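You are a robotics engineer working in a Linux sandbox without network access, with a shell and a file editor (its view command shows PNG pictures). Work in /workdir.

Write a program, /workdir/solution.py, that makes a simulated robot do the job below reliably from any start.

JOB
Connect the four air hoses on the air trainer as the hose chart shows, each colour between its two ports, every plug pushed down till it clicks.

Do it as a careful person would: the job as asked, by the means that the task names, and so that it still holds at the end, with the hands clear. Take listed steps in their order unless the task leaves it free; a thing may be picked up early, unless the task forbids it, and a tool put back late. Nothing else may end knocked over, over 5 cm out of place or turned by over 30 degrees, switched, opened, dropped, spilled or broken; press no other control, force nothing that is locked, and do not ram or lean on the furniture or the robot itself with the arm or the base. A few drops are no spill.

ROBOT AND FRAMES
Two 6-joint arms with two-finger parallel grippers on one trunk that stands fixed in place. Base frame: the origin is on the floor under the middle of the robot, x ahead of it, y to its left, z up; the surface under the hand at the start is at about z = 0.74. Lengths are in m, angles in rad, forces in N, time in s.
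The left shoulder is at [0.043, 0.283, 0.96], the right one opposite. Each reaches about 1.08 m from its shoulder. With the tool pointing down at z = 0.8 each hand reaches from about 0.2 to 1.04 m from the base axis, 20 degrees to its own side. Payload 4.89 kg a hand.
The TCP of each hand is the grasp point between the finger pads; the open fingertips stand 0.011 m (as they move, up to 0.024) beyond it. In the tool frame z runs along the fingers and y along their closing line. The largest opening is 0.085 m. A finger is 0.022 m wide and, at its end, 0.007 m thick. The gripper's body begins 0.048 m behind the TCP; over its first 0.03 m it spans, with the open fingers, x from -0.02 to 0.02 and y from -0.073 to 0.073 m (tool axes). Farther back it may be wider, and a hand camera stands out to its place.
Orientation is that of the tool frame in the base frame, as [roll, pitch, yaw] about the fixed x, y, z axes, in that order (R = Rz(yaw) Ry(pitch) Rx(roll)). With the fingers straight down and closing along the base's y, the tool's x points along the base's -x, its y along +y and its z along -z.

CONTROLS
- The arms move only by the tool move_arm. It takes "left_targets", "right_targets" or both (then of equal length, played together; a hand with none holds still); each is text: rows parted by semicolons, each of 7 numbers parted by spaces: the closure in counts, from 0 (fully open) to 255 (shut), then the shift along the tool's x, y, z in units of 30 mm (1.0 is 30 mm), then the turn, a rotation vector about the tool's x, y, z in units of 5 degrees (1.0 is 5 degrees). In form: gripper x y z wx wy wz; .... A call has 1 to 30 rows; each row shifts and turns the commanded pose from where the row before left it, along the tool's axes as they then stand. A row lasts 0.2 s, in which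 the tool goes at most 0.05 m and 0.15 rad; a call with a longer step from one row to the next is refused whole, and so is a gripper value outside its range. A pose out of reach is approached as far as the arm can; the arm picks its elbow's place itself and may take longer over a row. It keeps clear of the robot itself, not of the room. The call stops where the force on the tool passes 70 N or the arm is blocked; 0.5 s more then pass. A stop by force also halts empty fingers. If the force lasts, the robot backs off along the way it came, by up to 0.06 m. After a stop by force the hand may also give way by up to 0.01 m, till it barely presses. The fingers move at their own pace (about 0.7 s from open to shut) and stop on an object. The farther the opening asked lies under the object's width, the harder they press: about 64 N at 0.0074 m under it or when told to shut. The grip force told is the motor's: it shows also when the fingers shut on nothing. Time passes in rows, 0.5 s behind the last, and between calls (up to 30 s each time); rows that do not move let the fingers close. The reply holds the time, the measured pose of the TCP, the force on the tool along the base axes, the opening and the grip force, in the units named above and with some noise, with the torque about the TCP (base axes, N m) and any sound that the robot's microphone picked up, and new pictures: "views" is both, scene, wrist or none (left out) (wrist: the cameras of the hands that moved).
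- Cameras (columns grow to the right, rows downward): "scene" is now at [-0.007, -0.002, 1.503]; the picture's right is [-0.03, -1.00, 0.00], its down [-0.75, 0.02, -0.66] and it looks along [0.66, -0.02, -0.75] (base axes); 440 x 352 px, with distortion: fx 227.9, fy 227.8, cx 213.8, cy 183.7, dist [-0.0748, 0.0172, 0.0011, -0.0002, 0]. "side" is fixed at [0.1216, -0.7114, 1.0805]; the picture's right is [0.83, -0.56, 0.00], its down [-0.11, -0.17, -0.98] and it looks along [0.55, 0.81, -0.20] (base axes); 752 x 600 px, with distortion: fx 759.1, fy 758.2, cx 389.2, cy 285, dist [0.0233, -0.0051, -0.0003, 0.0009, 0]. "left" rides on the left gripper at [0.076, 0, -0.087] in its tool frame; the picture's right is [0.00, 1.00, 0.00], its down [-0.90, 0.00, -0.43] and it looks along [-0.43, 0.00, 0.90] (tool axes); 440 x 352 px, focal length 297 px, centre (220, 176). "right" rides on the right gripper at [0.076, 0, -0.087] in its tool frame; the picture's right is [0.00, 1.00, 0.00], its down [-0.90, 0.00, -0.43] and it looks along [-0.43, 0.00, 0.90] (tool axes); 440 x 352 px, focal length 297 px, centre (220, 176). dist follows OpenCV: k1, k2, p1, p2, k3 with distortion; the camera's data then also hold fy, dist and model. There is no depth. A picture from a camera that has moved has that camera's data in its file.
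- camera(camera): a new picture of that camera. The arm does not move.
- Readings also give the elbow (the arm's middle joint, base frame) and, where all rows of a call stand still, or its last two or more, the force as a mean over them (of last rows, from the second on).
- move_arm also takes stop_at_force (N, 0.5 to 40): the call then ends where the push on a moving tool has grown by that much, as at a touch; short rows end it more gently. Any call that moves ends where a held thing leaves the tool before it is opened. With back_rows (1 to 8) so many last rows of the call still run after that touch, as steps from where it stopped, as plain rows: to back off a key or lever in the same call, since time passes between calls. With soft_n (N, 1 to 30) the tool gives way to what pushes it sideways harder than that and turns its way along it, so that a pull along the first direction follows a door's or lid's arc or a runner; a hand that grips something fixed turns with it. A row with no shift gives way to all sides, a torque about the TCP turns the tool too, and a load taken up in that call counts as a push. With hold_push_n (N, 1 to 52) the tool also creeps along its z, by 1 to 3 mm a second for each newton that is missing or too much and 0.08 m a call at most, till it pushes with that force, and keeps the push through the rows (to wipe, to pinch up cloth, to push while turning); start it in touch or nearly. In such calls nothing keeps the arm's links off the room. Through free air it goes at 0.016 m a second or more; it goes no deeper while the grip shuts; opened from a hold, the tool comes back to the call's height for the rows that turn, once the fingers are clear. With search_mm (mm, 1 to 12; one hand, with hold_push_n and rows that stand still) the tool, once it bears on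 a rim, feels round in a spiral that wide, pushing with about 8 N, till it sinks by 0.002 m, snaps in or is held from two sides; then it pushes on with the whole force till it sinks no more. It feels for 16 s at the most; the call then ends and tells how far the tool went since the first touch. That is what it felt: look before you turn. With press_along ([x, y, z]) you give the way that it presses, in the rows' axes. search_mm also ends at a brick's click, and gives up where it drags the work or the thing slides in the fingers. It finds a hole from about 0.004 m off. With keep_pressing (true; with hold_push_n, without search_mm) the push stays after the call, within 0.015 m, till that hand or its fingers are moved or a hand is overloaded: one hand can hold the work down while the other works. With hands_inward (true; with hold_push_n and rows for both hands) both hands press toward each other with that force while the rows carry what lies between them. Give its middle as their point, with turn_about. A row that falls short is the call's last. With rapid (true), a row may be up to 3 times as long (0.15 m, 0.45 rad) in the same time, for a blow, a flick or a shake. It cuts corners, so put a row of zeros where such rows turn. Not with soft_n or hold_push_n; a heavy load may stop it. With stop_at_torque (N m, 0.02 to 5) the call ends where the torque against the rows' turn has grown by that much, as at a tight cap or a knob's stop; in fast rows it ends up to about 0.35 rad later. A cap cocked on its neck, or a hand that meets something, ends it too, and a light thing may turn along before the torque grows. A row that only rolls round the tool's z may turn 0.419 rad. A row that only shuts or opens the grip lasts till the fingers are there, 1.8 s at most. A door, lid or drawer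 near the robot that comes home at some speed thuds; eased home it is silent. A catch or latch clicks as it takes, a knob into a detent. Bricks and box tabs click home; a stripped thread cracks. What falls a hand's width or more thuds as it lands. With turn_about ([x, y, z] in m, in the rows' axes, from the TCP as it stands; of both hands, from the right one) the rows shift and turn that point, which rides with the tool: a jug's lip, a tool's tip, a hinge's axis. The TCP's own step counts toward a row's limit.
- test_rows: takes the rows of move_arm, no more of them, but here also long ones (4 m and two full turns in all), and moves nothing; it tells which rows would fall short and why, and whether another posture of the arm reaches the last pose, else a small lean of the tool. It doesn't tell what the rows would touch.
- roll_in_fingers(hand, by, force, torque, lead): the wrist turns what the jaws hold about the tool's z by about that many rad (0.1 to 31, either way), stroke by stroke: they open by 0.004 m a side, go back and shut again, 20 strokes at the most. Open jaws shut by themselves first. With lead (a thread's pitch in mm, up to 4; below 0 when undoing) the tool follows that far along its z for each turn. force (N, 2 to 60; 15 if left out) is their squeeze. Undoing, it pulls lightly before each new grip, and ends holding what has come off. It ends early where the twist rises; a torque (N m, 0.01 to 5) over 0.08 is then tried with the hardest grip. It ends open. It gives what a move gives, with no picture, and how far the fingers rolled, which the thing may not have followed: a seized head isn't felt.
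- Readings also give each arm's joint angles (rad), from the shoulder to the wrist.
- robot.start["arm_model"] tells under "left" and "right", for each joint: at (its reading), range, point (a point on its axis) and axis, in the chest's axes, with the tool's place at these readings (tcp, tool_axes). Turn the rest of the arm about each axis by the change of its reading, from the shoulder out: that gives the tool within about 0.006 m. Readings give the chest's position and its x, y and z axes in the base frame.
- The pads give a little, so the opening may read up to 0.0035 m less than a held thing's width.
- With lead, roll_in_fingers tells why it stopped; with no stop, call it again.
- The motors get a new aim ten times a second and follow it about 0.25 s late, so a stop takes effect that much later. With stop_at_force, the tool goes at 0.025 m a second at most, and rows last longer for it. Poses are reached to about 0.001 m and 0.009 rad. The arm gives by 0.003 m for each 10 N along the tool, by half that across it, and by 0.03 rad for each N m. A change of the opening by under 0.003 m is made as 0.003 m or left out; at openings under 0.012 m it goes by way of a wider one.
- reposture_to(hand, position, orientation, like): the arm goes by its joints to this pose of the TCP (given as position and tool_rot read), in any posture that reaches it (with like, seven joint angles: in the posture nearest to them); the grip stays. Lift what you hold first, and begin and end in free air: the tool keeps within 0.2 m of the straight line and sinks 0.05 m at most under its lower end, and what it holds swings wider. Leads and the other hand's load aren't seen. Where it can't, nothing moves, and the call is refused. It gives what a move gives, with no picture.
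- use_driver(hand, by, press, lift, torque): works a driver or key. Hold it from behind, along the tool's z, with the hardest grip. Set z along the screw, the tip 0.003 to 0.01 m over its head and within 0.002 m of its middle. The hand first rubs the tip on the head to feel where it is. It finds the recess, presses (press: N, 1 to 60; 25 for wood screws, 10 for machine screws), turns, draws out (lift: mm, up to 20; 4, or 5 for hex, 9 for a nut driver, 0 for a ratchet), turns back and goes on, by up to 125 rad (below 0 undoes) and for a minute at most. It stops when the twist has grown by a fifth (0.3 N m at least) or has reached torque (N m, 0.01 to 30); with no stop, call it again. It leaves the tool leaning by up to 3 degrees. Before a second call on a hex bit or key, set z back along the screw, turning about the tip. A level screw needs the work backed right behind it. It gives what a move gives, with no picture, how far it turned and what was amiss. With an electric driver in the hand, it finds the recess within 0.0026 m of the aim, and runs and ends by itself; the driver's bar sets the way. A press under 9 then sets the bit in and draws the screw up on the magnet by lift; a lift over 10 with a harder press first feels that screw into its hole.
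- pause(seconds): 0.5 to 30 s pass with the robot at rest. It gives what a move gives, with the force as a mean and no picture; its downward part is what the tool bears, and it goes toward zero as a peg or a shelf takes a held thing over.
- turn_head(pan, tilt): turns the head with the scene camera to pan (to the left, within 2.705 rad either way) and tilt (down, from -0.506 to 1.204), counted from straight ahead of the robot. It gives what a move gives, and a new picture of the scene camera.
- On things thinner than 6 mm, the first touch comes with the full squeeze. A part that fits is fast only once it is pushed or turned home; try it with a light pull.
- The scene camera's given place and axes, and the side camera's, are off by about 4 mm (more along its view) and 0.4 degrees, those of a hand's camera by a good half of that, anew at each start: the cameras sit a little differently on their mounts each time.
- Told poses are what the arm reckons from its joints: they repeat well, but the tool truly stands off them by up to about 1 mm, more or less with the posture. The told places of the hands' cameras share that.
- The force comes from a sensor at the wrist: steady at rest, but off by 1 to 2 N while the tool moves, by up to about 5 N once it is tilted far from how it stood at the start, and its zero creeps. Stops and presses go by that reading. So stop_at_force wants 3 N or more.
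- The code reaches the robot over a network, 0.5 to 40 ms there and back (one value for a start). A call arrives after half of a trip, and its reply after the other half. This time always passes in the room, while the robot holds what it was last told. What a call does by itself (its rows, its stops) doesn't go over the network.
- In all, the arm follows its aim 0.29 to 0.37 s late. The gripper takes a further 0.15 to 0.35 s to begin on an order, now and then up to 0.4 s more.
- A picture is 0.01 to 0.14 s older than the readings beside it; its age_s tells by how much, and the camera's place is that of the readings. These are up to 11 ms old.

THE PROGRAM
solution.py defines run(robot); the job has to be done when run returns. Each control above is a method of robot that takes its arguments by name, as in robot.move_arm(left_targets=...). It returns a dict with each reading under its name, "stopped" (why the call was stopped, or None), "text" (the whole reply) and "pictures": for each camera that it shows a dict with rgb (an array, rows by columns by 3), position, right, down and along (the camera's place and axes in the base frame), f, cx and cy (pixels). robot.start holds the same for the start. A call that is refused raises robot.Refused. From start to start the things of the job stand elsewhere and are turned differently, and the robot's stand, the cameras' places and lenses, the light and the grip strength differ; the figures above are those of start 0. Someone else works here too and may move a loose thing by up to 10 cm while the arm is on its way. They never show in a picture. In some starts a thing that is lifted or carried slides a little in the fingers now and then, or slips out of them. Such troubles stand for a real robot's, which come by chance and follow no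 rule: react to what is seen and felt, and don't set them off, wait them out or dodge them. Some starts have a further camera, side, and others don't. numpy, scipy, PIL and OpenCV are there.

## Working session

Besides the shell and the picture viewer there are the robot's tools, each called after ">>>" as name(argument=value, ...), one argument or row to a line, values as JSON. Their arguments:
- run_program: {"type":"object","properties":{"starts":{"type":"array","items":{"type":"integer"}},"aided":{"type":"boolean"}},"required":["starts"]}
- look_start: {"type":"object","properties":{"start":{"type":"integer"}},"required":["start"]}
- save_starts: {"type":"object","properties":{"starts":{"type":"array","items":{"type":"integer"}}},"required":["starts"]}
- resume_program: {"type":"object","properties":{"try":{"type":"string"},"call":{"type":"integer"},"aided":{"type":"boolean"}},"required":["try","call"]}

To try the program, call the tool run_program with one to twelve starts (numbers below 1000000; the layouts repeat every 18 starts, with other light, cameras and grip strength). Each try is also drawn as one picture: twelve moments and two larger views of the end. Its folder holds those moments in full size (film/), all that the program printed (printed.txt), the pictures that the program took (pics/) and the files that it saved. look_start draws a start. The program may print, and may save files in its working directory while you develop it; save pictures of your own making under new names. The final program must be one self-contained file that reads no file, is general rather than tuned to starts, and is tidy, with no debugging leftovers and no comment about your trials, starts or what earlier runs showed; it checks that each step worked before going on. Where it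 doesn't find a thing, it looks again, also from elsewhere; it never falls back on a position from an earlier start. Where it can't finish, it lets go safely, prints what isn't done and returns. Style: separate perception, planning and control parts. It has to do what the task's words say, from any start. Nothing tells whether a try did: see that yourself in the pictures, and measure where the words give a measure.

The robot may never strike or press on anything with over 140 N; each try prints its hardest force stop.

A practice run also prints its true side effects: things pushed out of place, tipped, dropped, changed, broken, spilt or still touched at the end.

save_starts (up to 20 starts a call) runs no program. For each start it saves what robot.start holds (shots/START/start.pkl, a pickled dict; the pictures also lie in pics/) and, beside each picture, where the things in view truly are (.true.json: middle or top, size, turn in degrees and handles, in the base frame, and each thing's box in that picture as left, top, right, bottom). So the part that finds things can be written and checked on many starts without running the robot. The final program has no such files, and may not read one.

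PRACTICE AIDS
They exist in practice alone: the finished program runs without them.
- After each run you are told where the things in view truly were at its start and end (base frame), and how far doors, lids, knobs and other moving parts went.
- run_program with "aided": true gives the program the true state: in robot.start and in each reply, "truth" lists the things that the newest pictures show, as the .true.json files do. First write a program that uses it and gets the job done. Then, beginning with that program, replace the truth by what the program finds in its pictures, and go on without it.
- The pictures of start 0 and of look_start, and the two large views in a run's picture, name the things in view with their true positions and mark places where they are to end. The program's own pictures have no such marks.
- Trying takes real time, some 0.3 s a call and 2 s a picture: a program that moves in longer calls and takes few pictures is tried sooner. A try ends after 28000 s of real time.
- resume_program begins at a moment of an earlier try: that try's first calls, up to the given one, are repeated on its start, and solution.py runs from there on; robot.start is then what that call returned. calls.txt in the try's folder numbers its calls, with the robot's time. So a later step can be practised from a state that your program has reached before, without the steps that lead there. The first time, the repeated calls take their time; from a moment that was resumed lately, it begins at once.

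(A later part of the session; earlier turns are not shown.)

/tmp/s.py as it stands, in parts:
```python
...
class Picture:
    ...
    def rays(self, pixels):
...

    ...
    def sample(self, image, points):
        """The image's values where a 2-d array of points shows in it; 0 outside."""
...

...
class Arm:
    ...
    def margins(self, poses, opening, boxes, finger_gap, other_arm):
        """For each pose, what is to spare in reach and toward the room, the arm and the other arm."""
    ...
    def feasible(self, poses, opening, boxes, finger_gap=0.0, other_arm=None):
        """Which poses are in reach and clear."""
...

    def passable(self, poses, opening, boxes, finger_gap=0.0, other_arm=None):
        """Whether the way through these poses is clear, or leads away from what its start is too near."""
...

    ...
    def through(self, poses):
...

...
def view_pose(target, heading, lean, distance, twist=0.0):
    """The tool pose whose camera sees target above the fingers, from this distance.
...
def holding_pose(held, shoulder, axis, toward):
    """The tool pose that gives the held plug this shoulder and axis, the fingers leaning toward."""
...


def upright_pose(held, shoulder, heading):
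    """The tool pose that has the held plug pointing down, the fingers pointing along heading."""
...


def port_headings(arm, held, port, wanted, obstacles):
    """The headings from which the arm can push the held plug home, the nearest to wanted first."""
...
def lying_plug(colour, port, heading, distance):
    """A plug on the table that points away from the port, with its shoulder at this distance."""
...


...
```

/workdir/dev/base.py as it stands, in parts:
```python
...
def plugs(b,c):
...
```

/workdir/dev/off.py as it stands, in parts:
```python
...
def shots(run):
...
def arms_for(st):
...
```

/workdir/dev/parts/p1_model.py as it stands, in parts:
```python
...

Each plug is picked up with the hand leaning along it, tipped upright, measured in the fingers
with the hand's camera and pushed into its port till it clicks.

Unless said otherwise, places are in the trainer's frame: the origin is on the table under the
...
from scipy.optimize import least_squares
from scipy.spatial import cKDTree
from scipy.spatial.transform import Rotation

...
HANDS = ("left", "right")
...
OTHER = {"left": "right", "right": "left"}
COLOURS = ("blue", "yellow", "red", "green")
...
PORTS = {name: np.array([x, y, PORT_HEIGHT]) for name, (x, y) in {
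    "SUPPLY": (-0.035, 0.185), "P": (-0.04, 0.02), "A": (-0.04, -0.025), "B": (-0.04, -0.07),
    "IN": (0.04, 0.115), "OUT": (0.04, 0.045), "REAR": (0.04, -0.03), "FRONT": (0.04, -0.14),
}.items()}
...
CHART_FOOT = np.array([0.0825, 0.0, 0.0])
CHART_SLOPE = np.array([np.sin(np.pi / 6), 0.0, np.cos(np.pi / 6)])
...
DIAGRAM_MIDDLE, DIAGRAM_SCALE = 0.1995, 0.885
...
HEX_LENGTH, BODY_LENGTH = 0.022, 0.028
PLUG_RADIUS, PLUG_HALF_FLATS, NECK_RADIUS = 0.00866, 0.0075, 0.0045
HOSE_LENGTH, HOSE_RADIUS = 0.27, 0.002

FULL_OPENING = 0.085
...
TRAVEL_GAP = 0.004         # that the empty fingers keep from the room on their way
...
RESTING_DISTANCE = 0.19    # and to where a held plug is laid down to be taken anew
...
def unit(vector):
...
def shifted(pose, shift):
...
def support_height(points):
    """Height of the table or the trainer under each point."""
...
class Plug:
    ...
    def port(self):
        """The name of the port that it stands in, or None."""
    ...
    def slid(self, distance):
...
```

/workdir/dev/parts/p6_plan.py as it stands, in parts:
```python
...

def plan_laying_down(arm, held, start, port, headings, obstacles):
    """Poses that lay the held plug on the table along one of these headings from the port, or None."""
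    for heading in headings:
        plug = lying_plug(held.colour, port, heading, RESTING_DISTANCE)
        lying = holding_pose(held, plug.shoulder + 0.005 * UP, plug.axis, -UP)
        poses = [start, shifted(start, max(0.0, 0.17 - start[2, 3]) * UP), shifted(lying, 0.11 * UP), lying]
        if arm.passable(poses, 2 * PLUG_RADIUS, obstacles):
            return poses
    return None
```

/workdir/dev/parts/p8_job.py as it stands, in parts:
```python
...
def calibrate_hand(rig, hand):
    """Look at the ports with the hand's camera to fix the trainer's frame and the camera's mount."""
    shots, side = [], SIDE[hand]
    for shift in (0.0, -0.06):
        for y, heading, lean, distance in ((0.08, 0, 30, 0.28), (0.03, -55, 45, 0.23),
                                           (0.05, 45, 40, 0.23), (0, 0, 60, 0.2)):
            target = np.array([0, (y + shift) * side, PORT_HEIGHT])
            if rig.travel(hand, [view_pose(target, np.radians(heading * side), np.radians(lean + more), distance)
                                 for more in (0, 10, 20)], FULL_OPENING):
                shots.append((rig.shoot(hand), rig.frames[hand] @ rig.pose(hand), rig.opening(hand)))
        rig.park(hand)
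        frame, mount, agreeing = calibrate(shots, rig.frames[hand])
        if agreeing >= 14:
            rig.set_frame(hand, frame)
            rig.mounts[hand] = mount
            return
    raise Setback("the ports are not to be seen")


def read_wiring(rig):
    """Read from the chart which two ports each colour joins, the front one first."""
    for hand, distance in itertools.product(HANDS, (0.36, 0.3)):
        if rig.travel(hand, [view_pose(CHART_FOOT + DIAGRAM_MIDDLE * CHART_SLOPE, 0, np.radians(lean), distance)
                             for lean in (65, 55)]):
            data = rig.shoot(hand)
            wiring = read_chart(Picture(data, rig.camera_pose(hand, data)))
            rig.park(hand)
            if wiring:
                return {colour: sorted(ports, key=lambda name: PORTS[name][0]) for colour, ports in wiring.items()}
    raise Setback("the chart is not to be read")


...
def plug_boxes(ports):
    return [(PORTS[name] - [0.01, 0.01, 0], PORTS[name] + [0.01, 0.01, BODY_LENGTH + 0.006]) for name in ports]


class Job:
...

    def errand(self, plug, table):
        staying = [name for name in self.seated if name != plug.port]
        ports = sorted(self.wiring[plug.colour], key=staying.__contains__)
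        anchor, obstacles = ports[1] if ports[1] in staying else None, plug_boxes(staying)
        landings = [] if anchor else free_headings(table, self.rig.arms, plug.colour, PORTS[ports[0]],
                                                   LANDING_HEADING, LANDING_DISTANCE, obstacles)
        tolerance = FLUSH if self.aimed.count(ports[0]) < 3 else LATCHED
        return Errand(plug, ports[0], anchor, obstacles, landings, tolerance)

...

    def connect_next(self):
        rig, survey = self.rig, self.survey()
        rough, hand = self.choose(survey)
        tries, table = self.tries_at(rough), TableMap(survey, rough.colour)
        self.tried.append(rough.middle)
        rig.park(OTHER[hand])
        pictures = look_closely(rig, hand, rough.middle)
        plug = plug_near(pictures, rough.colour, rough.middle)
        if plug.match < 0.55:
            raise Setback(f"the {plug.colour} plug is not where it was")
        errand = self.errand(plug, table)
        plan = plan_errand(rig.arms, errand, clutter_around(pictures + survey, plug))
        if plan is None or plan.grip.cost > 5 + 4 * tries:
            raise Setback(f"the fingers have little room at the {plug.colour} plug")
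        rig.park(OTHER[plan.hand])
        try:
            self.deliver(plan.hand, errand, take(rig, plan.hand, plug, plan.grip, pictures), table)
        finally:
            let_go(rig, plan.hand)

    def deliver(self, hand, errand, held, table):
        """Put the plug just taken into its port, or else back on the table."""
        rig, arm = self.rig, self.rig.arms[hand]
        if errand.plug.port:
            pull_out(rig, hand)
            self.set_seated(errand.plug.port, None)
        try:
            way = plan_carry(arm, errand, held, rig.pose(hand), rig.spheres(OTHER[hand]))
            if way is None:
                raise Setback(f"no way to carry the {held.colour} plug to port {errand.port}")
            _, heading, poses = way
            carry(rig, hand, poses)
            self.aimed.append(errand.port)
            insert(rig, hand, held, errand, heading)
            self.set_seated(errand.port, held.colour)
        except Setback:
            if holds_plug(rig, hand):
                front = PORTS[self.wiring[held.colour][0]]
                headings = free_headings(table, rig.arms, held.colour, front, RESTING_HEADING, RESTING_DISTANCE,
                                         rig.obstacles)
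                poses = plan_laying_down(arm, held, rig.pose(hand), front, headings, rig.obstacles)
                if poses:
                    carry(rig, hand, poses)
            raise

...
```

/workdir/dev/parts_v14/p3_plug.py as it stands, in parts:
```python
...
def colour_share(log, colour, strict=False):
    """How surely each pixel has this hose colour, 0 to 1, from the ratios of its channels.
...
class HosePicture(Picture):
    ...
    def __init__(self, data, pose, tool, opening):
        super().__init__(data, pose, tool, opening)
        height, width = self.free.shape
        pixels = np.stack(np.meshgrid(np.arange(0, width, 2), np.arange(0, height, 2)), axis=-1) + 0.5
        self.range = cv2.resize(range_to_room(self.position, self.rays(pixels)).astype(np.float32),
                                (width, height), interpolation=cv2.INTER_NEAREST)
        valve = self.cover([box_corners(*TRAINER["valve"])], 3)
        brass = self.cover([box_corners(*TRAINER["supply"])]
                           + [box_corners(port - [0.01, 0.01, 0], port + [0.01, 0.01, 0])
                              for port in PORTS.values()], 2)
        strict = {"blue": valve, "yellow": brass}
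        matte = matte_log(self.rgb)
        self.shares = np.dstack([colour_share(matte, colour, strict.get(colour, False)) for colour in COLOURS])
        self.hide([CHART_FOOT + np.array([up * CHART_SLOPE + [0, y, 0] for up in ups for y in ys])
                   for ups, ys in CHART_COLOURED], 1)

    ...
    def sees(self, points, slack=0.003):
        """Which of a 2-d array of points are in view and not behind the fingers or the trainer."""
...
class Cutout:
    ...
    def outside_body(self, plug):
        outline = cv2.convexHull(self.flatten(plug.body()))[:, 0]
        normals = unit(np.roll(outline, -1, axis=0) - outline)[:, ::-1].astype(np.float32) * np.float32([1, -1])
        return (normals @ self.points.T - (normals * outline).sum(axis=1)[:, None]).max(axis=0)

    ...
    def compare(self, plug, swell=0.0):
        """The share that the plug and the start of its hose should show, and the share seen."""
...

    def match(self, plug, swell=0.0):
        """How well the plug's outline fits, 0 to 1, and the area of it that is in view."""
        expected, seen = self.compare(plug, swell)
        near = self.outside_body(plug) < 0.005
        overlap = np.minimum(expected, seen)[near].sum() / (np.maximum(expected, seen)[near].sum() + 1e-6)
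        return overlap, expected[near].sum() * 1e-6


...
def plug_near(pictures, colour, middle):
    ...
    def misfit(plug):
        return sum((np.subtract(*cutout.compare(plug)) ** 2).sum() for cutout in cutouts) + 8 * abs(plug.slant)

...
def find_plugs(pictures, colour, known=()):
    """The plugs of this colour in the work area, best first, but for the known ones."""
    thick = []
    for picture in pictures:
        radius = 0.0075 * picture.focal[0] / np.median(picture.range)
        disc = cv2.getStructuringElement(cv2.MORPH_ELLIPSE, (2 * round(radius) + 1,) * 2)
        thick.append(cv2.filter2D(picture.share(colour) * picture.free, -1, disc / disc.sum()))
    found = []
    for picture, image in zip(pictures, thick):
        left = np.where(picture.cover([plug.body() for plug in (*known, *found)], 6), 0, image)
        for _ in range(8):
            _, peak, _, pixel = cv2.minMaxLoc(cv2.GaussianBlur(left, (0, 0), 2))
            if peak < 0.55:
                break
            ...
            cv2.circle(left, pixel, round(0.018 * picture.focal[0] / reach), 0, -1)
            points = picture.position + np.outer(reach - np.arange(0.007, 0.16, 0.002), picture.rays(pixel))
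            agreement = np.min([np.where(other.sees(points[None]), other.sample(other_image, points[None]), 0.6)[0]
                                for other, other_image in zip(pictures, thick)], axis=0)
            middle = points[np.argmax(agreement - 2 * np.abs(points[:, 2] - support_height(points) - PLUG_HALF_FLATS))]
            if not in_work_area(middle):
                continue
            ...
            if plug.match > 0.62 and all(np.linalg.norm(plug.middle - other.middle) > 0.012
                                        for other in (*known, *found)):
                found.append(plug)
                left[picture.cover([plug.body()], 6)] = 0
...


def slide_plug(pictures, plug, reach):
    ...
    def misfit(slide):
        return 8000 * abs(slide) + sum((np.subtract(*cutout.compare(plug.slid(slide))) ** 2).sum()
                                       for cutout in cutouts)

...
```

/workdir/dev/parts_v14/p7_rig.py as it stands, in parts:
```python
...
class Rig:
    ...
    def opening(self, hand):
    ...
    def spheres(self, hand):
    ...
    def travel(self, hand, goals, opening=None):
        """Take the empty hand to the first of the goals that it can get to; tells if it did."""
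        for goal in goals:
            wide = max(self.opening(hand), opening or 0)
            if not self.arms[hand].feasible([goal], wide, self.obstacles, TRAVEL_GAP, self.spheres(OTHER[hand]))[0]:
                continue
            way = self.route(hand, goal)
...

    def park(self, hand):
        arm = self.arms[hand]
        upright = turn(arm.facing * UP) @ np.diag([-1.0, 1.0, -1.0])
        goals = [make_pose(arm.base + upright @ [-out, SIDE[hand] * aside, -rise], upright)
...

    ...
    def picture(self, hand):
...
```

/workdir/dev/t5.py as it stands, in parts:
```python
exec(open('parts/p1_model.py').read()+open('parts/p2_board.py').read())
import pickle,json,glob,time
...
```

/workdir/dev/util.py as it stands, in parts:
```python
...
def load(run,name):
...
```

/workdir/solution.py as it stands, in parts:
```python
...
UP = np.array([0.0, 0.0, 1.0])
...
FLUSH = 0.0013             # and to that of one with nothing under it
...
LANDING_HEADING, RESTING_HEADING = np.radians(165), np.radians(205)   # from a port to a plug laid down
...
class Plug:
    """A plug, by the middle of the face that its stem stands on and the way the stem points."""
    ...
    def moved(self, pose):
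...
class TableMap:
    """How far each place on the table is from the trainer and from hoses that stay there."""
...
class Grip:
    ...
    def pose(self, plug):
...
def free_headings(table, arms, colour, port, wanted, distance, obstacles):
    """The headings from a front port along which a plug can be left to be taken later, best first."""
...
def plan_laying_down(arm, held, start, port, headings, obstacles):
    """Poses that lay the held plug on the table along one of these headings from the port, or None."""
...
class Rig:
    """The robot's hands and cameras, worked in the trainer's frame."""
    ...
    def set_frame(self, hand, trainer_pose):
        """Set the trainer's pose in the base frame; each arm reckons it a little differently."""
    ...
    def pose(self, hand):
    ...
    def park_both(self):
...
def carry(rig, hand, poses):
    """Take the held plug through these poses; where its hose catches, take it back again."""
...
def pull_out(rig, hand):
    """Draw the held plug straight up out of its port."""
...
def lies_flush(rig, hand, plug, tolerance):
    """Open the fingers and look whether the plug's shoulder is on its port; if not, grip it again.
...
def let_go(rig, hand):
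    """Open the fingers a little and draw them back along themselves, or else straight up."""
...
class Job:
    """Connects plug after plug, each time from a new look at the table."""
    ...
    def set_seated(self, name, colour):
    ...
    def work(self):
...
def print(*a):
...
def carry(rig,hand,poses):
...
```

```bash
cd /workdir/dev; python3 - <<'EOF'
def sub(p,*pairs):
    s=open(p).read()
    for a,b in pairs:
        assert s.count(a)==1,(p,a,s.count(a))
        s=s.replace(a,b)
    open(p,'w').write(s)
sub('parts/p1_model.py',
 ("from scipy.spatial import cKDTree\n",""),
 ("HOSE_LENGTH, HOSE_RADIUS = 0.27, 0.002","HOSE_RADIUS = 0.002"),
 ("""Each plug is picked up with the hand leaning along it, tipped upright, measured in the fingers
with the hand's camera and pushed into its port till it clicks.
""","""The head camera finds the trainer; the hands' cameras measure its ports, read the chart and find
the plugs. Each plug is picked up with the hand leaning along it, tipped upright, measured in the
fingers, pushed into its port till it clicks and then looked at to see that it is home.
"""))
sub('parts/p3_plug.py',
 ("""np.dstack([colour_share(matte, colour, strict.get(colour, False)) for colour in COLOURS])""",
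  """np.dstack([colour_share(matte, colour, strict.get(colour, False))
                                 for colour in COLOURS])"""),
 ("""        normals = unit(np.roll(outline, -1, axis=0) - outline)[:, ::-1].astype(np.float32) * np.float32([1, -1])
""","""        edges = unit(np.roll(outline, -1, axis=0) - outline).astype(np.float32)
        normals = edges[:, ::-1] * np.float32([1, -1])
"""),
 ("""        return sum((np.subtract(*cutout.compare(plug)) ** 2).sum() for cutout in cutouts) + 8 * abs(plug.slant)""",
  """        return sum(cutout.misfit(plug) for cutout in cutouts) + 8 * abs(plug.slant)"""),
 ("""        return 8000 * abs(slide) + sum((np.subtract(*cutout.compare(plug.slid(slide))) ** 2).sum()
                                       for cutout in cutouts)""",
  """        return 8000 * abs(slide) + sum(cutout.misfit(plug.slid(slide)) for cutout in cutouts)"""),
 ("""    def match(self, plug, swell=0.0):""","""    def misfit(self, plug):
        return (np.subtract(*self.compare(plug)) ** 2).sum()

    def match(self, plug, swell=0.0):"""),
 ("""            points = picture.position + np.outer(reach - np.arange(0.007, 0.16, 0.002), picture.rays(pixel))
            agreement = np.min([np.where(other.sees(points[None]), other.sample(other_image, points[None]), 0.6)[0]
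                                for other, other_image in zip(pictures, thick)], axis=0)
            middle = points[np.argmax(agreement - 2 * np.abs(points[:, 2] - support_height(points) - PLUG_HALF_FLATS))]
""","""            ray = picture.position + np.outer(reach - np.arange(0.007, 0.16, 0.002), picture.rays(pixel))
            agreement = np.min([np.where(other.sees(ray[None]), other.sample(other_image, ray[None]), 0.6)[0]
                                for other, other_image in zip(pictures, thick)], axis=0)
            afloat = np.abs(ray[:, 2] - support_height(ray) - PLUG_HALF_FLATS)
            middle = ray[np.argmax(agreement - 2 * afloat)]
"""),
 ("""> 0.012
                                        for other in""","""> 0.012
                                         for other in"""))
sub('parts/p7_rig.py',
 ("""        for goal in goals:
            wide = max(self.opening(hand), opening or 0)
            if not self.arms[hand].feasible([goal], wide, self.obstacles, TRAVEL_GAP, self.spheres(OTHER[hand]))[0]:
""","""        for goal in goals:
            wide, other_arm = max(self.opening(hand), opening or 0), self.spheres(OTHER[hand])
            if not self.arms[hand].feasible([goal], wide, self.obstacles, TRAVEL_GAP, other_arm)[0]:
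"""),
 ("""    def park(self, hand):
""","""    def park(self, hand):
        \"\"\"Draw the hand back to its own side, high over the table.\"\"\"
"""))
sub('parts/p8_job.py',
 ("""            if rig.travel(hand, [view_pose(target, np.radians(heading * side), np.radians(lean + more), distance)
                                 for more in (0, 10, 20)], FULL_OPENING):
""","""            goals = [view_pose(target, np.radians(heading * side), np.radians(lean + more), distance)
                     for more in (0, 10, 20)]
            if rig.travel(hand, goals, FULL_OPENING):
"""),
 ("""    for hand, distance in itertools.product(HANDS, (0.36, 0.3)):
        if rig.travel(hand, [view_pose(CHART_FOOT + DIAGRAM_MIDDLE * CHART_SLOPE, 0, np.radians(lean), distance)
                             for lean in (65, 55)]):
""","""    diagram = CHART_FOOT + DIAGRAM_MIDDLE * CHART_SLOPE
    for hand, distance in itertools.product(HANDS, (0.36, 0.3)):
        if rig.travel(hand, [view_pose(diagram, 0, np.radians(lean), distance) for lean in (65, 55)]):
"""),
 ("""{colour: sorted(ports, key=lambda name: PORTS[name][0]) for colour, ports in wiring.items()}""",
  """{colour: sorted(ports, key=lambda name: PORTS[name][0])
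                        for colour, ports in wiring.items()}"""),
 ("""    return [(PORTS[name] - [0.01, 0.01, 0], PORTS[name] + [0.01, 0.01, BODY_LENGTH + 0.006]) for name in ports]""",
  """    return [(PORTS[name] - [0.01, 0.01, 0], PORTS[name] + [0.01, 0.01, BODY_LENGTH + 0.006])
            for name in ports]"""),
 ("""RESTING_HEADING, RESTING_DISTANCE,
                                         rig.obstacles)""","""RESTING_HEADING,
                                         RESTING_DISTANCE, rig.obstacles)"""),
 ("""    def errand(self, plug, table):
""","""    def errand(self, plug, table):
        \"\"\"Where this plug is to go. One that keeps standing high may stay so, if it has clicked.\"\"\"
"""),
 ("""    def connect_next(self):
""","""    def connect_next(self):
        \"\"\"Choose a plug, look at it from nearby, take it and put it into its port.\"\"\"
"""))
EOF
awk 'length>110{print FILENAME": "FNR": "$0}' parts/p*.py; sh b.sh; python3 t41.py; sed -n 68,86p parts/p1_model.py
```

```text
[0.04  0.045 0.042] 0.7554893759803487
[0.04   0.045  0.0415] 0.7544890791116811
PLUG_RADIUS, PLUG_HALF_FLATS, NECK_RADIUS = 0.00866, 0.0075, 0.0045
HOSE_RADIUS = 0.002

FULL_OPENING = 0.085
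FINGER_HALF_WIDTH, FINGER_THICKNESS, PAD_LENGTH = 0.011, 0.007, 0.0375
CAMERA_PLACE = np.array([0.076, 0.0, -0.087])
CAMERA_LOOK = np.array([-0.43, 0.0, 0.903])

FINGER_SETBACK = 0.003     # from a held plug's shoulder back to the fingertips
CATCH_HEIGHT = 0.0045      # from a port up to the shoulder of a plug that has yet to click
LATCHED = 0.003            # and at most to that of one that has clicked
FLUSH = 0.0009             # and to that of one with nothing under it
RELEASE_OPENING = 0.026    # that frees a plug and keeps clear of its neighbours
TRAVEL_GAP = 0.004         # that the empty fingers keep from the room on their way
HOVER = 0.028              # from a port up to the shoulder, where the held plug is measured
LANDING_DISTANCE = 0.24    # from a port to where the other plug of its hose is laid down
RESTING_DISTANCE = 0.19    # and to where a held plug is laid down to be taken anew
HARDEST_PUSH = 52.0        # N
HARDEST_TUG = 12.0         # N, on a hose that is carried
```

>>> run_program(
  starts=[29,8,47,65],
)

```text
start 29: the program ran to its end; ended at 906 s after 371 calls; force stops 0; side effects: none; picture: runs/020_start29/film.png
truly, at the start (base frame, m): blue air hose middle [0.714, -0.016, 0.743]; blue hose plug middle [0.692, 0.135, 0.747], turned -16.0 degrees; blue hose plug middle [0.737, -0.168, 0.747], turned -149.0 degrees; yellow air hose middle [0.576, 0.115, 0.743]; yellow hose plug middle [0.599, 0.267, 0.747], turned 67.0 degrees; yellow hose plug middle [0.553, -0.037, 0.747], turned 94.0 degrees; red air hose middle [0.735, 0.082, 0.743]; red hose plug middle [0.716, 0.235, 0.747], turned 107.0 degrees; red hose plug middle [0.754, -0.07, 0.747], turned 81.0 degrees; green air hose middle [0.662, 0.038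, 0.743]; green hose plug middle [0.669, 0.192, 0.747], turned -36.0 degrees; green hose plug middle [0.656, -0.115, 0.747], turned -140.0 degrees; teach pointer middle [0.702, 0.535, 0.797], turned -90.0 degrees; mast camera middle [0.772, 0.535, 0.779], turned 0.0 degrees; tool holder middle [0.738, 0.535, 0.754], turned -90.0 degrees; index pin middle [0.643, 0.71, 0.748], turned -90.0 degrees
truly, at the end (base frame, m): blue air hose middle [0.836, 0.217, 0.845]; blue hose plug middle [0.898, 0.165, 0.789], turned 59.0 degrees; blue hose plug middle [0.823, 0.235, 0.789], turned -68.0 degrees; yellow air hose middle [0.886, 0.094, 0.814]; yellow hose plug middle [0.898, 0.095, 0.789], turned -61.0 degrees; yellow hose plug middle [0.818, 0.07, 0.789], turned -11.0 degrees; red air hose middle [0.893, 0.042, 0.817]; red hose plug middle [0.898, 0.02, 0.789], turned -9.0 degrees; red hose plug middle [0.818, 0.025, 0.789], turned -107.0 degrees; green air hose middle [0.895, -0.042, 0.829]; green hose plug middle [0.898, -0.09, 0.789], turned -49.0 degrees; green hose plug middle [0.818, -0.02, 0.789], turned -37.0 degrees; teach pointer middle [0.702, 0.535, 0.797], turned -90.0 degrees
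rSUPPLY|rIN|P|the fingers have little room at the yellow plug.|the plug slipped out of the fingers.|P|rOUT|A|rREAR|B|the plug slipped out of the fingers.|FRONT|All four hoses are connected. real 1156

start 8: the program ran to its end; ended at 687 s after 280 calls; force stops 0; side effects: none; picture: runs/020_start8/film.png
truly, at the start (base frame, m): blue air hose middle [0.601, 0.023, 0.743]; blue hose plug middle [0.618, 0.175, 0.747], turned 57.0 degrees; blue hose plug middle [0.593, -0.13, 0.747], turned 122.0 degrees; yellow air hose middle [0.537, 0.096, 0.743]; yellow hose plug middle [0.53, 0.25, 0.747], turned 78.0 degrees; yellow hose plug middle [0.543, -0.057, 0.747], turned 105.0 degrees; red air hose middle [0.683, 0.168, 0.743]; red hose plug middle [0.691, 0.321, 0.747], turned 94.0 degrees; red hose plug middle [0.676, 0.014, 0.747], turned 109.0 degrees; green air hose middle [0.665, 0.103, 0.743]; green hose plug middle [0.673, 0.256, 0.747], turned 78.0 degrees; green hose plug middle [0.675, -0.05, 0.747], turned 120.0 degrees; teach pointer middle [0.652, 0.584, 0.797], turned -90.0 degrees; mast camera middle [0.722, 0.585, 0.779], turned 0.0 degrees; tool holder middle [0.688, 0.585, 0.754], turned -90.0 degrees
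truly, at the end (base frame, m): blue air hose middle [0.81, 0.281, 0.848]; blue hose plug middle [0.848, 0.215, 0.789], turned 1.0 degrees; blue hose plug middle [0.773, 0.284, 0.789], turned -97.0 degrees; yellow air hose middle [0.841, 0.153, 0.818]; yellow hose plug middle [0.848, 0.144, 0.789], turned 29.0 degrees; yellow hose plug middle [0.768, 0.12, 0.789], turned -69.0 degrees; red air hose middle [0.846, 0.068, 0.816]; red hose plug middle [0.768, 0.075, 0.789], turned 76.0 degrees; red hose plug middle [0.848, 0.07, 0.789], turned 156.0 degrees; green air hose middle [0.795, 0.023, 0.841]; green hose plug middle [0.848, -0.04, 0.789], turned -9.0 degrees; green hose plug middle [0.768, 0.03, 0.789], turned -97.0 degrees; teach pointer middle [0.652, 0.584, 0.797], turned -90.0 degrees; mast camera middle [0.722, 0.585, 0.779], turned 0.0 degrees
SUPPLY|IN|rP|OUT|A|REAR|rB|FRONT|All four hoses are connected. real 850

start 47: the program ran to its end; ended at 799 s after 318 calls; force stops 0; side effects: none; picture: runs/020_start47/film.png
truly, at the start (base frame, m): blue air hose middle [0.714, -0.017, 0.743]; blue hose plug middle [0.692, 0.135, 0.747], turned -16.0 degrees; blue hose plug middle [0.737, -0.168, 0.747], turned -149.0 degrees; yellow air hose middle [0.576, 0.114, 0.743]; yellow hose plug middle [0.599, 0.266, 0.747], turned 67.0 degrees; yellow hose plug middle [0.553, -0.037, 0.747], turned 94.0 degrees; red air hose middle [0.735, 0.082, 0.743]; red hose plug middle [0.716, 0.234, 0.747], turned 107.0 degrees; red hose plug middle [0.754, -0.07, 0.747], turned 80.0 degrees; green air hose middle [0.662, 0.038, 0.743]; green hose plug middle [0.669, 0.191, 0.747], turned -36.0 degrees; green hose plug middle [0.656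, -0.115, 0.747], turned -140.0 degrees; teach pointer middle [0.702, 0.534, 0.797], turned -90.0 degrees; mast camera middle [0.772, 0.535, 0.779], turned 0.0 degrees; tool holder middle [0.738, 0.535, 0.754], turned -90.0 degrees
truly, at the end (base frame, m): blue air hose middle [0.863, 0.232, 0.847]; blue hose plug middle [0.898, 0.165, 0.789], turned 0.0 degrees; blue hose plug middle [0.823, 0.235, 0.789], turned -107.0 degrees; yellow air hose middle [0.826, 0.075, 0.837]; yellow hose plug middle [0.898, 0.094, 0.789], turned 89.0 degrees; yellow hose plug middle [0.818, 0.07, 0.79], turned -11.0 degrees; red air hose middle [0.895, 0.031, 0.816]; red hose plug middle [0.898, 0.02, 0.789], turned -9.0 degrees; red hose plug middle [0.818, 0.025, 0.789], turned -107.0 degrees; green air hose middle [0.855, -0.021, 0.836]; green hose plug middle [0.898, -0.09, 0.789], turned -28.0 degrees; green hose plug middle [0.818, -0.02, 0.789], turned -97.0 degrees; teach pointer middle [0.702, 0.534, 0.797], turned -90.0 degrees
SUPPLY|IN|P|the fingers have little room at the yellow plug.|the fingers did not close cleanly on the yellow plug.|P|OUT|A|REAR|B|FRONT|All four hoses are connected. real 988

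start 65: the program ran to its end; ended at 752 s after 302 calls; force stops 0; side effects: none; picture: runs/020_start65/film.png
truly, at the start (base frame, m): blue air hose middle [0.714, -0.017, 0.743]; blue hose plug middle [0.692, 0.135, 0.747], turned -16.0 degrees; blue hose plug middle [0.737, -0.168, 0.747], turned -149.0 degrees; yellow air hose middle [0.576, 0.114, 0.743]; yellow hose plug middle [0.599, 0.266, 0.747], turned 67.0 degrees; yellow hose plug middle [0.553, -0.037, 0.747], turned 94.0 degrees; red air hose middle [0.735, 0.082, 0.743]; red hose plug middle [0.716, 0.234, 0.747], turned 107.0 degrees; red hose plug middle [0.754, -0.07, 0.747], turned 80.0 degrees; green air hose middle [0.662, 0.038, 0.743]; green hose plug middle [0.669, 0.191, 0.747], turned -36.0 degrees; green hose plug middle [0.656, -0.115, 0.747], turned -140.0 degrees; teach pointer middle [0.702, 0.534, 0.797], turned -90.0 degrees; mast camera middle [0.772, 0.535, 0.779], turned 0.0 degrees; tool holder middle [0.738, 0.535, 0.754], turned -90.0 degrees
truly, at the end (base frame, m): blue air hose middle [0.85, 0.228, 0.845]; blue hose plug middle [0.898, 0.165, 0.789], turned 0.0 degrees; blue hose plug middle [0.823, 0.235, 0.789], turned -98.0 degrees; yellow air hose middle [0.892, 0.101, 0.817]; yellow hose plug middle [0.898, 0.095, 0.789], turned 11.0 degrees; yellow hose plug middle [0.818, 0.07, 0.789], turned -98.0 degrees; red air hose middle [0.891, 0.043, 0.812]; red hose plug middle [0.898, 0.02, 0.789], turned -9.0 degrees; red hose plug middle [0.818, 0.025, 0.789], turned -108.0 degrees; green air hose middle [0.852, -0.025, 0.848]; green hose plug middle [0.898, -0.09, 0.789], turned 2.0 degrees; green hose plug middle [0.818, -0.02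, 0.789], turned -97.0 degrees; teach pointer middle [0.702, 0.534, 0.797], turned -90.0 degrees
SUPPLY|IN|P|the fingers have little room at the yellow plug.|OUT|A|the fingers have little room at the red plug.|the fingers did not close cleanly on the red plug.|REAR|B|FRONT|All four hoses are connected. real 891
```

```bash
cd /workdir/runs; grep -h "FLUSH P\|check P" 020_start47/log.txt; for s in 47 65; do grep -B6 "not close cleanly" 020_start$s/log.txt | cut -c1-200; done; grep -B6 "not close cleanly" 019_start302/log.txt | cut -c1-200; grep -h -B3 "slipped" 020_start29/log.txt 019_start303/log.txt 019_start308/log.txt | cut -c1-200
```

```text
 276.1 #34 FLUSH P <yellow S[-39.9  20.   40. ] a[-0. -0. -1.] m0.70>
 411.4 #52 FLUSH P <yellow S[-39.3  19.9  40. ] a[-0. -0. -1.] m0.71>
 798.8 #99 check P <yellow S[-40.   20.   40.2] a[-0. -0. -1.] m0.86>
 297.3 #38 >> Looking again: the fingers have little room at the yellow plug.
 305.4 #40 plan_errand [<yellow S[-217.1   97.1    8.8] a[-1.   -0.05 -0.07] m0.89> to OUT land[]] -> [left 11.0 <grip out[-0.07 -0.    1.  ] lean42 d6.0 o23 c8.7>]
 305.4 #40 plan_errand [<yellow S[-40.  20.  40.] a[-0. -0. -1.] m0.00> to P land[165. 170.]] -> [left 1.0 <grip out[-1.  0.  0.] lean42 d6.0 o27 c0.0>]
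 305.4 #40 choose -> (<yellow S[-217.1   97.1    8.8] a[-1.   -0.05 -0.07] m0.89>, left)
 317.4 #42 plan_errand [<yellow S[-217.7   97.2    7.3] a[-0.99 -0.02 -0.14] m0.91> to OUT land[]] -> [left 9.7 <grip out[-0.14 -0.    0.99] lean42 d6.0 o27 c7.3>]
 328.5 #44 fit_held -> None
 332.7 #44 >> Looking again: the fingers did not close cleanly on the yellow plug.
 474.2 #59 >> Looking again: the fingers have little room at the red plug.
 482.1 #61 plan_errand [<red S[-214.4   51.6    8.7] a[-1.   -0.06 -0.07] m0.88> to REAR land[]] -> [left 10.6 <grip out[-0.07 -0.    1.  ] lean42 d6.0 o23 c8.7>]
 482.1 #61 plan_errand [<red S[-40. -25.  40.] a[-0. -0. -1.] m0.00> to A land[170. 165.]] -> [right 1.1 <grip out[-1.  0.  0.] lean42 d6.0 o27 c0.0>]
 482.1 #61 choose -> (<red S[-214.4   51.6    8.7] a[-1.   -0.06 -0.07] m0.88>, left)
 493.7 #63 plan_errand [<red S[-214.4   51.7    7.5] a[-0.99 -0.05 -0.16] m0.93> to REAR land[]] -> [left 9.5 <grip out[-0.16 -0.    0.99] lean42 d6.0 o23 c7.6>]
 505.0 #65 fit_held -> None
 509.1 #65 >> Looking again: the fingers did not close cleanly on the red plug.
 783.9 #81 OFFSET left A 80 0.3 0.8 -0.8
 793.3 #83 plan_errand [<red S[-105.     0.6    4. ] a[-0.15 -0.36 -0.92] m0.73> to REAR land[]] -> [left 0.5 <grip out[-0.45 -0.8   0.39] lean42 d6.0 o27 c0.0>]
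 793.3 #83 plan_errand [<red S[-40. -25.  40.] a[-0. -0. -1.] m0.00> to A land[175. 180.]] -> [left 1.0 <grip out[-1.  0.  0.] lean42 d6.0 o27 c0.0>]
 793.3 #83 choose -> (<red S[-105.     0.6    4. ] a[-0.15 -0.36 -0.92] m0.73>, left)
 806.3 #85 plan_errand [<red S[-107.2   -0.6   10.7] a[-0.16 -0.47 -0.87] m0.83> to REAR land[]] -> [left 0.4 <grip out[-0.36 -0.79  0.5 ] lean42 d6.0 o27 c0.0>]
 818.2 #87 fit_held -> None
 822.2 #87 >> Looking again: the fingers did not close cleanly on the red plug.
 354.0 #44 take left <yellow S[-218.4   98.     7.4] a[-0.99 -0.01 -0.13] m0.92> <grip out[-0.12 -0.21  0.97] lean42 d4.5 o27 c8.2> -> <yellow S[ 6.1  0.  37.5] a[ 0.66 -0.    0.75] m0.77>
 374.1 #45 fit_held -> <yellow S[ 6.8  0.  38.2] a[ 0.66 -0.    0.75] m0.71>
 377.7 #45    STOP left stopped in row 6 (left hand): the held thing left the tool; the commanded pose is now the measured one [-0.4  0.2 -1. ]
 382.8 #45 >> Looking again: the plug slipped out of the fingers.
--
 811.8 #93 fit_held -> <green S[ 9.  -0.  33.8] a[0.76 0.   0.65] m0.78>
 811.8 #93 take left <green S[-209.2    2.4    7.6] a[-0.86 -0.51 -0.03] m0.91> <grip out[-0.03  0.01  1.  ] lean50 d6.0 o27 c0.3> -> <green S[ 9.  -0.  33.8] a[0.76 0.   0.65] m0.78>
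 814.7 #93    STOP left stopped in row 4 (left hand): the held thing left the tool; the commanded pose is now the measured one [ 1.5 -1.2  1. ]
 819.7 #93 >> Looking again: the plug slipped out of the fingers.
--
 669.9 #80       z [  26.8 -151.8   65.4] F [-4.4  2.  22.8] M [ 0.1  -0.16 -0.07]
 671.6 #80       z [  27.2 -151.8   65.5] F [-1.2  0.3  4.1] M [-0.03 -0.13 -0.05]
 671.6 #80 press -> rim
 675.3 #80 >> Looking again: the plug slipped out of the fingers.
--
 831.2 #94 fit_held -> <green S[ 8.1 -0.  32. ] a[0.77 0.   0.64] m0.71>
 831.2 #94 take right <green S[-218.9   -5.1    7.3] a[-0.53 -0.85 -0.  ] m0.93> <grip out[-0.04  0.02  1.  ] lean50 d6.0 o27 c0.3> -> <green S[ 8.1 -0.  32. ] a[0.77 0.   0.64] m0.71>
 833.1 #94    STOP right stopped in row 3 (right hand): the held thing left the tool; the commanded pose is now the measured one [ 1.1 -1.7 -0.1]
 838.0 #94 >> Looking again: the plug slipped out of the fingers.
--
 312.5 #40 fit_held -> <yellow S[ 8.2  0.  31.5] a[0.76 0.   0.64] m0.81>
 312.5 #40 take right <yellow S[-167.1  -67.2    7.3] a[-0.5  -0.87  0.  ] m0.92> <grip out[-0.04  0.02  1.  ] lean50 d6.0 o27 c0.3> -> <yellow S[ 8.2  0.  31.5] a[0.76 0.   0.64] m0.81>
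 314.6 #40    STOP right stopped in row 3 (right hand): the held thing left the tool; the commanded pose is now the measured one [ 0.3 -0.6  0.9]
 319.7 #40 >> Looking again: the plug slipped out of the fingers.
```

```bash
cd /workdir/dev; python3 - <<'EOF'
exec(open('off.py').read())
S=shots('016_start29'); s=S[50]
st=pickle.load(open('/workdir/shots/11/start.pkl','rb'))
def L(x):
    if isinstance(x,dict): return {k:L(v) for k,v in x.items()}
    if isinstance(x,np.ndarray): return x.tolist()
    if isinstance(x,(list,tuple)): return [L(v) for v in x]
    return x
hook=f'''
def _run(robot):
    robot.start.setdefault("arm_model",{L(st["arm_model"])!r})
    rig=Rig(robot)
    for h,f in {L(s["frames"])!r}.items(): rig.set_frame(h,np.array(f))
    rig.mounts={{h:np.array(m) for h,m in {L(s["mounts"])!r}.items()}}
    rig.closure["right"]=255
    job=Job(rig,dict(blue=["SUPPLY","IN"],yellow=["P","OUT"],red=["A","REAR"],green=["B","FRONT"]))
    for n,c in (("SUPPLY","blue"),("IN","blue"),("P","yellow")): job.set_seated(n,c)
    held=Plug("yellow",PORTS["OUT"]+0.002*UP,-UP).moved(np.linalg.inv(rig.pose("right")))
    ok=lies_flush(rig,"right",Plug("yellow",PORTS["OUT"],-UP),FLUSH); print("flush",ok)
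    pull_out(rig,"right")
    table=TableMap([],"yellow")
    hs=free_headings(table,rig.arms,"yellow",PORTS["P"],RESTING_HEADING,RESTING_DISTANCE,rig.obstacles)
    carry(rig,"right",plan_laying_down(rig.arms["right"],held,rig.pose("right"),PORTS["P"],hs,rig.obstacles))
    let_go(rig,"right")
    print(job.work()); rig.park_both()
'''
open('../solution.py','a').write(hook)
EOF
tail -c 300 ../solution.py
```

```text
=TableMap([],"yellow")
    hs=free_headings(table,rig.arms,"yellow",PORTS["P"],RESTING_HEADING,RESTING_DISTANCE,rig.obstacles)
    carry(rig,"right",plan_laying_down(rig.arms["right"],held,rig.pose("right"),PORTS["P"],hs,rig.obstacles))
    let_go(rig,"right")
    print(job.work()); rig.park_both()
```

>>> resume_program(
  try="016_start29",
  call=257,
)

```text
start 29: the program ran to its end; ended at 575 s after 4 calls; force stops 0; side effects: al yellow hose a is still touched; picture: runs/021_start29/film.png
truly, at the start (base frame, m): blue air hose middle [0.714, -0.016, 0.743]; blue hose plug middle [0.692, 0.135, 0.747], turned -16.0 degrees; blue hose plug middle [0.737, -0.168, 0.747], turned -149.0 degrees; yellow air hose middle [0.576, 0.115, 0.743]; yellow hose plug middle [0.599, 0.267, 0.747], turned 67.0 degrees; yellow hose plug middle [0.553, -0.037, 0.747], turned 94.0 degrees; red air hose middle [0.735, 0.082, 0.743]; red hose plug middle [0.716, 0.235, 0.747], turned 107.0 degrees; red hose plug middle [0.754, -0.07, 0.747], turned 81.0 degrees; green air hose middle [0.662, 0.038, 0.743]; green hose plug middle [0.669, 0.192, 0.747], turned -36.0 degrees; green hose plug middle [0.656, -0.115, 0.747], turned -140.0 degrees; teach pointer middle [0.702, 0.535, 0.797], turned -90.0 degrees; mast camera middle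 [0.772, 0.535, 0.779], turned 0.0 degrees; tool holder middle [0.738, 0.535, 0.754], turned -90.0 degrees; index pin middle [0.643, 0.71, 0.748], turned -90.0 degrees
truly, at the end (base frame, m): blue air hose middle [0.845, 0.227, 0.841]; blue hose plug middle [0.898, 0.165, 0.789], turned 0.0 degrees; blue hose plug middle [0.823, 0.235, 0.789], turned -96.0 degrees; yellow air hose middle [0.895, 0.095, 0.838]; yellow hose plug middle [0.899, 0.095, 0.827], turned -31.0 degrees; yellow hose plug middle [0.818, 0.07, 0.789], turned -71.0 degrees; red air hose middle [0.735, 0.082, 0.743]; red hose plug middle [0.716, 0.235, 0.747], turned 102.0 degrees; red hose plug middle [0.754, -0.07, 0.747], turned 84.0 degrees; green air hose middle [0.662, 0.038, 0.743]; green hose plug middle [0.669, 0.192, 0.747], turned 95.0 degrees; green hose plug middle [0.656, -0.115, 0.747], turned 88.0 degrees; hose chart middle [1.037, 0.05, 0.873], turned -90.0 degrees; teach pointer middle [0.702, 0.535, 0.797], turned -90.0 degrees
flush False|CRASH ^^^^^
  File "solution.py", line 1750, in carry
    _carry(rig,hand,poses)
    ~~~~~~^^^^^^^^^^^^^^^^
  File "solution.py", line 1392, in carry
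    way = rig.arms[hand].through([start, *poses[1:]])
                                          ~~~~~^^^^
TypeError: 'NoneType' object is not subscriptable
 real 10
```

```bash
cd /workdir/dev; cat > t43.py <<'EOF'
from off import *
S=shots('016_start29'); s=S[50]
arms=arms_for(29); F=np.linalg.inv(s['frame']); arm=arms['right']
pose=F@s['tools']['right']; print(pose[:3,3])
held=Plug('yellow',np.array([0.0068,0,0.036]),unit([0.67,0,0.74]))
start=upright_pose(held,PORTS['OUT']+0.038*UP,np.radians(90))
obs=plug_boxes(['SUPPLY','IN','P'])
hs=free_headings(TableMap([],'yellow'),arms,'yellow',PORTS['P'],RESTING_HEADING,RESTING_DISTANCE,obs); print(np.degrees(hs))
for heading in hs[:20]:
    plug = lying_plug(held.colour, PORTS['P'], heading, RESTING_DISTANCE)
    lying = holding_pose(held, plug.shoulder + 0.005 * UP, plug.axis, -UP)
    poses = [start, shifted(start, max(0.0, 0.17 - start[2, 3]) * UP), shifted(lying, 0.11 * UP), lying]
    way=arm.through(poses); m=arm.margins(way,2*PLUG_RADIUS,obs,0,None)
    print(round(np.degrees(heading)),len(way),m.min(0),m.argmin(0),arm.passable(poses,2*PLUG_RADIUS,obs))
EOF
python3 t43.py
```

```text
[0.0399 0.0266 0.0844]
[205. 200. 210. 195. 215. 220. 190. 185. 180. 175. 170. 165. 160. 155. 150. 145.]
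205 105 [-0.035   0.0072  0.0122  0.0074  0.0803] [ 34 104 104 104  90] False
200 106 [-0.035   0.0072  0.0137  0.0076  0.0915] [ 35 105 105 105  89] False
210 103 [-0.035   0.0072  0.0092  0.0072  0.0691] [ 33 102 102 102  88] False
195 108 [-0.035   0.0072  0.0151  0.0078  0.1021] [ 37 107 107 107  86] False
215 101 [-0.035   0.0072  0.0061  0.0071  0.0584] [ 33 100 100 100  86] False
220 99 [-0.035   0.0072  0.003   0.0071  0.0481] [32 98 98 98 84] False
190 109 [-0.035   0.0072  0.0164  0.008   0.1081] [ 38 108 108 108  94] False
185 111 [-0.035   0.0072  0.0174  0.0081  0.113 ] [ 40 110 110 110  96] False
180 112 [-0.035   0.0072  0.0182  0.0081  0.118 ] [ 43 111 111 111  97] False
175 113 [-0.035   0.0072  0.0174  0.0081  0.1231] [ 45 112 112 112  98] False
170 114 [-0.035   0.0072  0.0164  0.008   0.1282] [ 49 113 113 113  99] False
165 116 [-0.035   0.0072  0.0152  0.0078  0.1333] [ 53 115 115 115 101] False
160 117 [-0.035   0.0072  0.0142  0.0076  0.1382] [ 58 116 116 116 102] False
155 118 [-0.035   0.0072  0.0137  0.0074  0.1431] [ 65 117 117 117 103] False
150 119 [-0.035   0.0072  0.0135  0.0072  0.1479] [ 74 118 118 118 104] False
145 120 [-0.035   0.0072  0.0138  0.0071  0.1524] [ 84 119 119 119 105] False
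```

```bash
cd /workdir/dev; cat > t44.py <<'EOF'
from off import *
import collections
held=Plug('yellow',np.array([0.0068,0,0.036]),unit([0.67,0,0.74]))
order=['SUPPLY','IN','P','OUT','A','REAR','B','FRONT']
C=collections.Counter()
for st in (0,4,5,11,16,10,1,6,8,9,15):
  arms=arms_for(st)
  for k,name in enumerate(order):
    obs=plug_boxes(order[:k]); front=PORTS[order[k//2*2]]
    hs=free_headings(TableMap([],'yellow'),arms,'yellow',front,RESTING_HEADING,RESTING_DISTANCE,obs)
    for hand,arm in arms.items():
      for h in port_headings(arm,held,PORTS[name],np.radians(80),obs)[:3]:
        start=upright_pose(held,PORTS[name]+0.02*UP,h)
        p=plan_laying_down(arm,held,start,front,hs,obs)
        C[p is not None]+=1
        if p is None: print(st,name,hand,round(np.degrees(h)),len(hs),end='; ')
print(C)
EOF
time python3 t44.py
```

```text
0 SUPPLY right 80 18; 0 SUPPLY right 70 18; 0 SUPPLY right 90 18; 0 IN right 80 18; 0 IN right 70 18; 0 IN right 90 18; 0 OUT left 80 16; 4 P left 80 16; 4 OUT left 70 16; 11 SUPPLY right 80 18; 11 SUPPLY right 70 18; 11 SUPPLY right 90 18; 11 IN right 80 18; 11 IN right 70 18; 11 IN right 60 18; 11 P left 80 16; 11 P right 80 16; 11 P right 70 16; 11 P right 90 16; 11 OUT right 80 16; 11 OUT right 70 16; 11 OUT right 90 16; 11 A right 80 16; 11 A right 70 16; 11 A right 90 16; 11 REAR right 80 16; 11 REAR right 70 16; 11 REAR right 90 16; 16 OUT left 70 16; 10 P left 60 16; 10 A left 50 16; 10 A left 30 16; 10 REAR left 30 16; 10 REAR left 20 16; 10 B left 40 16; 10 B left 30 16; 10 B left 20 16; 10 FRONT left -10 16; 10 FRONT left -20 16; 10 FRONT left -30 16; 1 SUPPLY right 80 18; 1 SUPPLY right 70 18; 1 SUPPLY right 90 18; 1 IN right 80 18; 1 IN right 70 18; 1 IN right 90 18; 8 SUPPLY right 80 18; 8 SUPPLY right 70 18; 8 SUPPLY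 right 90 18; 8 IN right 80 18; 8 IN right 70 18; 8 IN right 60 18; 8 P right 80 16; 8 P right 70 16; 8 P right 90 16; 8 OUT right 80 16; 8 OUT right 70 16; 8 OUT right 90 16; 9 OUT left 80 16; 9 B left 70 16; 15 SUPPLY right 80 18; 15 SUPPLY right 70 18; 15 SUPPLY right 90 18; 15 IN right 80 18; 15 IN right 70 18; 15 IN right 90 18; Counter({True: 462, False: 66})
real	0m33.273s
user	0m33.377s
sys	0m0.047s
```

```bash
cd /workdir/dev; python3 - <<'EOF'
p='parts/p6_plan.py'; s=open(p).read()
old=s[s.index("def plan_laying_down"):]
new='''def plan_laying_down(arm, held, start, port, headings, obstacles):
    """Poses that lay the held plug on the table along one of these headings from the port, or None.

    Where the arm can't turn the hand on the way, it does some or all of the way first.
    """
    lifted = shifted(start, max(0.0, 0.17 - start[2, 3]) * UP)
    for share, heading in itertools.product((0.0, 0.5, 1.0), headings):
        plug = lying_plug(held.colour, port, heading, RESTING_DISTANCE)
        lying = holding_pose(held, plug.shoulder + 0.005 * UP, plug.axis, -UP)
        turning = shifted(lifted, share * (lying[:3, 3] - lifted[:3, 3]) * [1, 1, 0])
        poses = [start, lifted, turning, shifted(lying, 0.11 * UP), lying]
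        if arm.passable(poses, 2 * PLUG_RADIUS, obstacles):
            return poses
    return None


'''
open(p,'w').write(s.replace(old,new))
EOF
time python3 t44.py
```

```text
0 SUPPLY right 80 18; 0 SUPPLY right 70 18; 0 SUPPLY right 90 18; 0 IN right 80 18; 0 IN right 70 18; 0 IN right 90 18; 0 OUT left 80 16; 4 P left 80 16; 4 OUT left 70 16; 11 SUPPLY right 80 18; 11 SUPPLY right 70 18; 11 SUPPLY right 90 18; 11 IN right 80 18; 11 IN right 70 18; 11 IN right 60 18; 11 P left 80 16; 11 P right 80 16; 11 P right 70 16; 11 P right 90 16; 11 OUT right 80 16; 11 OUT right 70 16; 11 OUT right 90 16; 16 OUT left 70 16; 10 P left 60 16; 10 A left 50 16; 10 B left 40 16; 10 B left 30 16; 10 B left 20 16; 10 FRONT left -10 16; 10 FRONT left -20 16; 10 FRONT left -30 16; 1 SUPPLY right 80 18; 1 SUPPLY right 70 18; 1 SUPPLY right 90 18; 1 IN right 80 18; 1 IN right 70 18; 1 IN right 90 18; 8 SUPPLY right 80 18; 8 SUPPLY right 70 18; 8 SUPPLY right 90 18; 8 IN right 80 18; 8 IN right 70 18; 8 IN right 60 18; 8 P right 80 16; 8 P right 70 16; 8 P right 90 16; 8 OUT right 80 16; 8 OUT right 70 16; 8 OUT right 90 16; 9 OUT left 80 16; 9 B left 70 16; 15 SUPPLY right 80 18; 15 SUPPLY right 70 18; 15 SUPPLY right 90 18; 15 IN right 80 18; 15 IN right 70 18; 15 IN right 90 18; Counter({True: 471, False: 57})
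real	0m58.384s
user	0m58.368s
sys	0m0.052s
```

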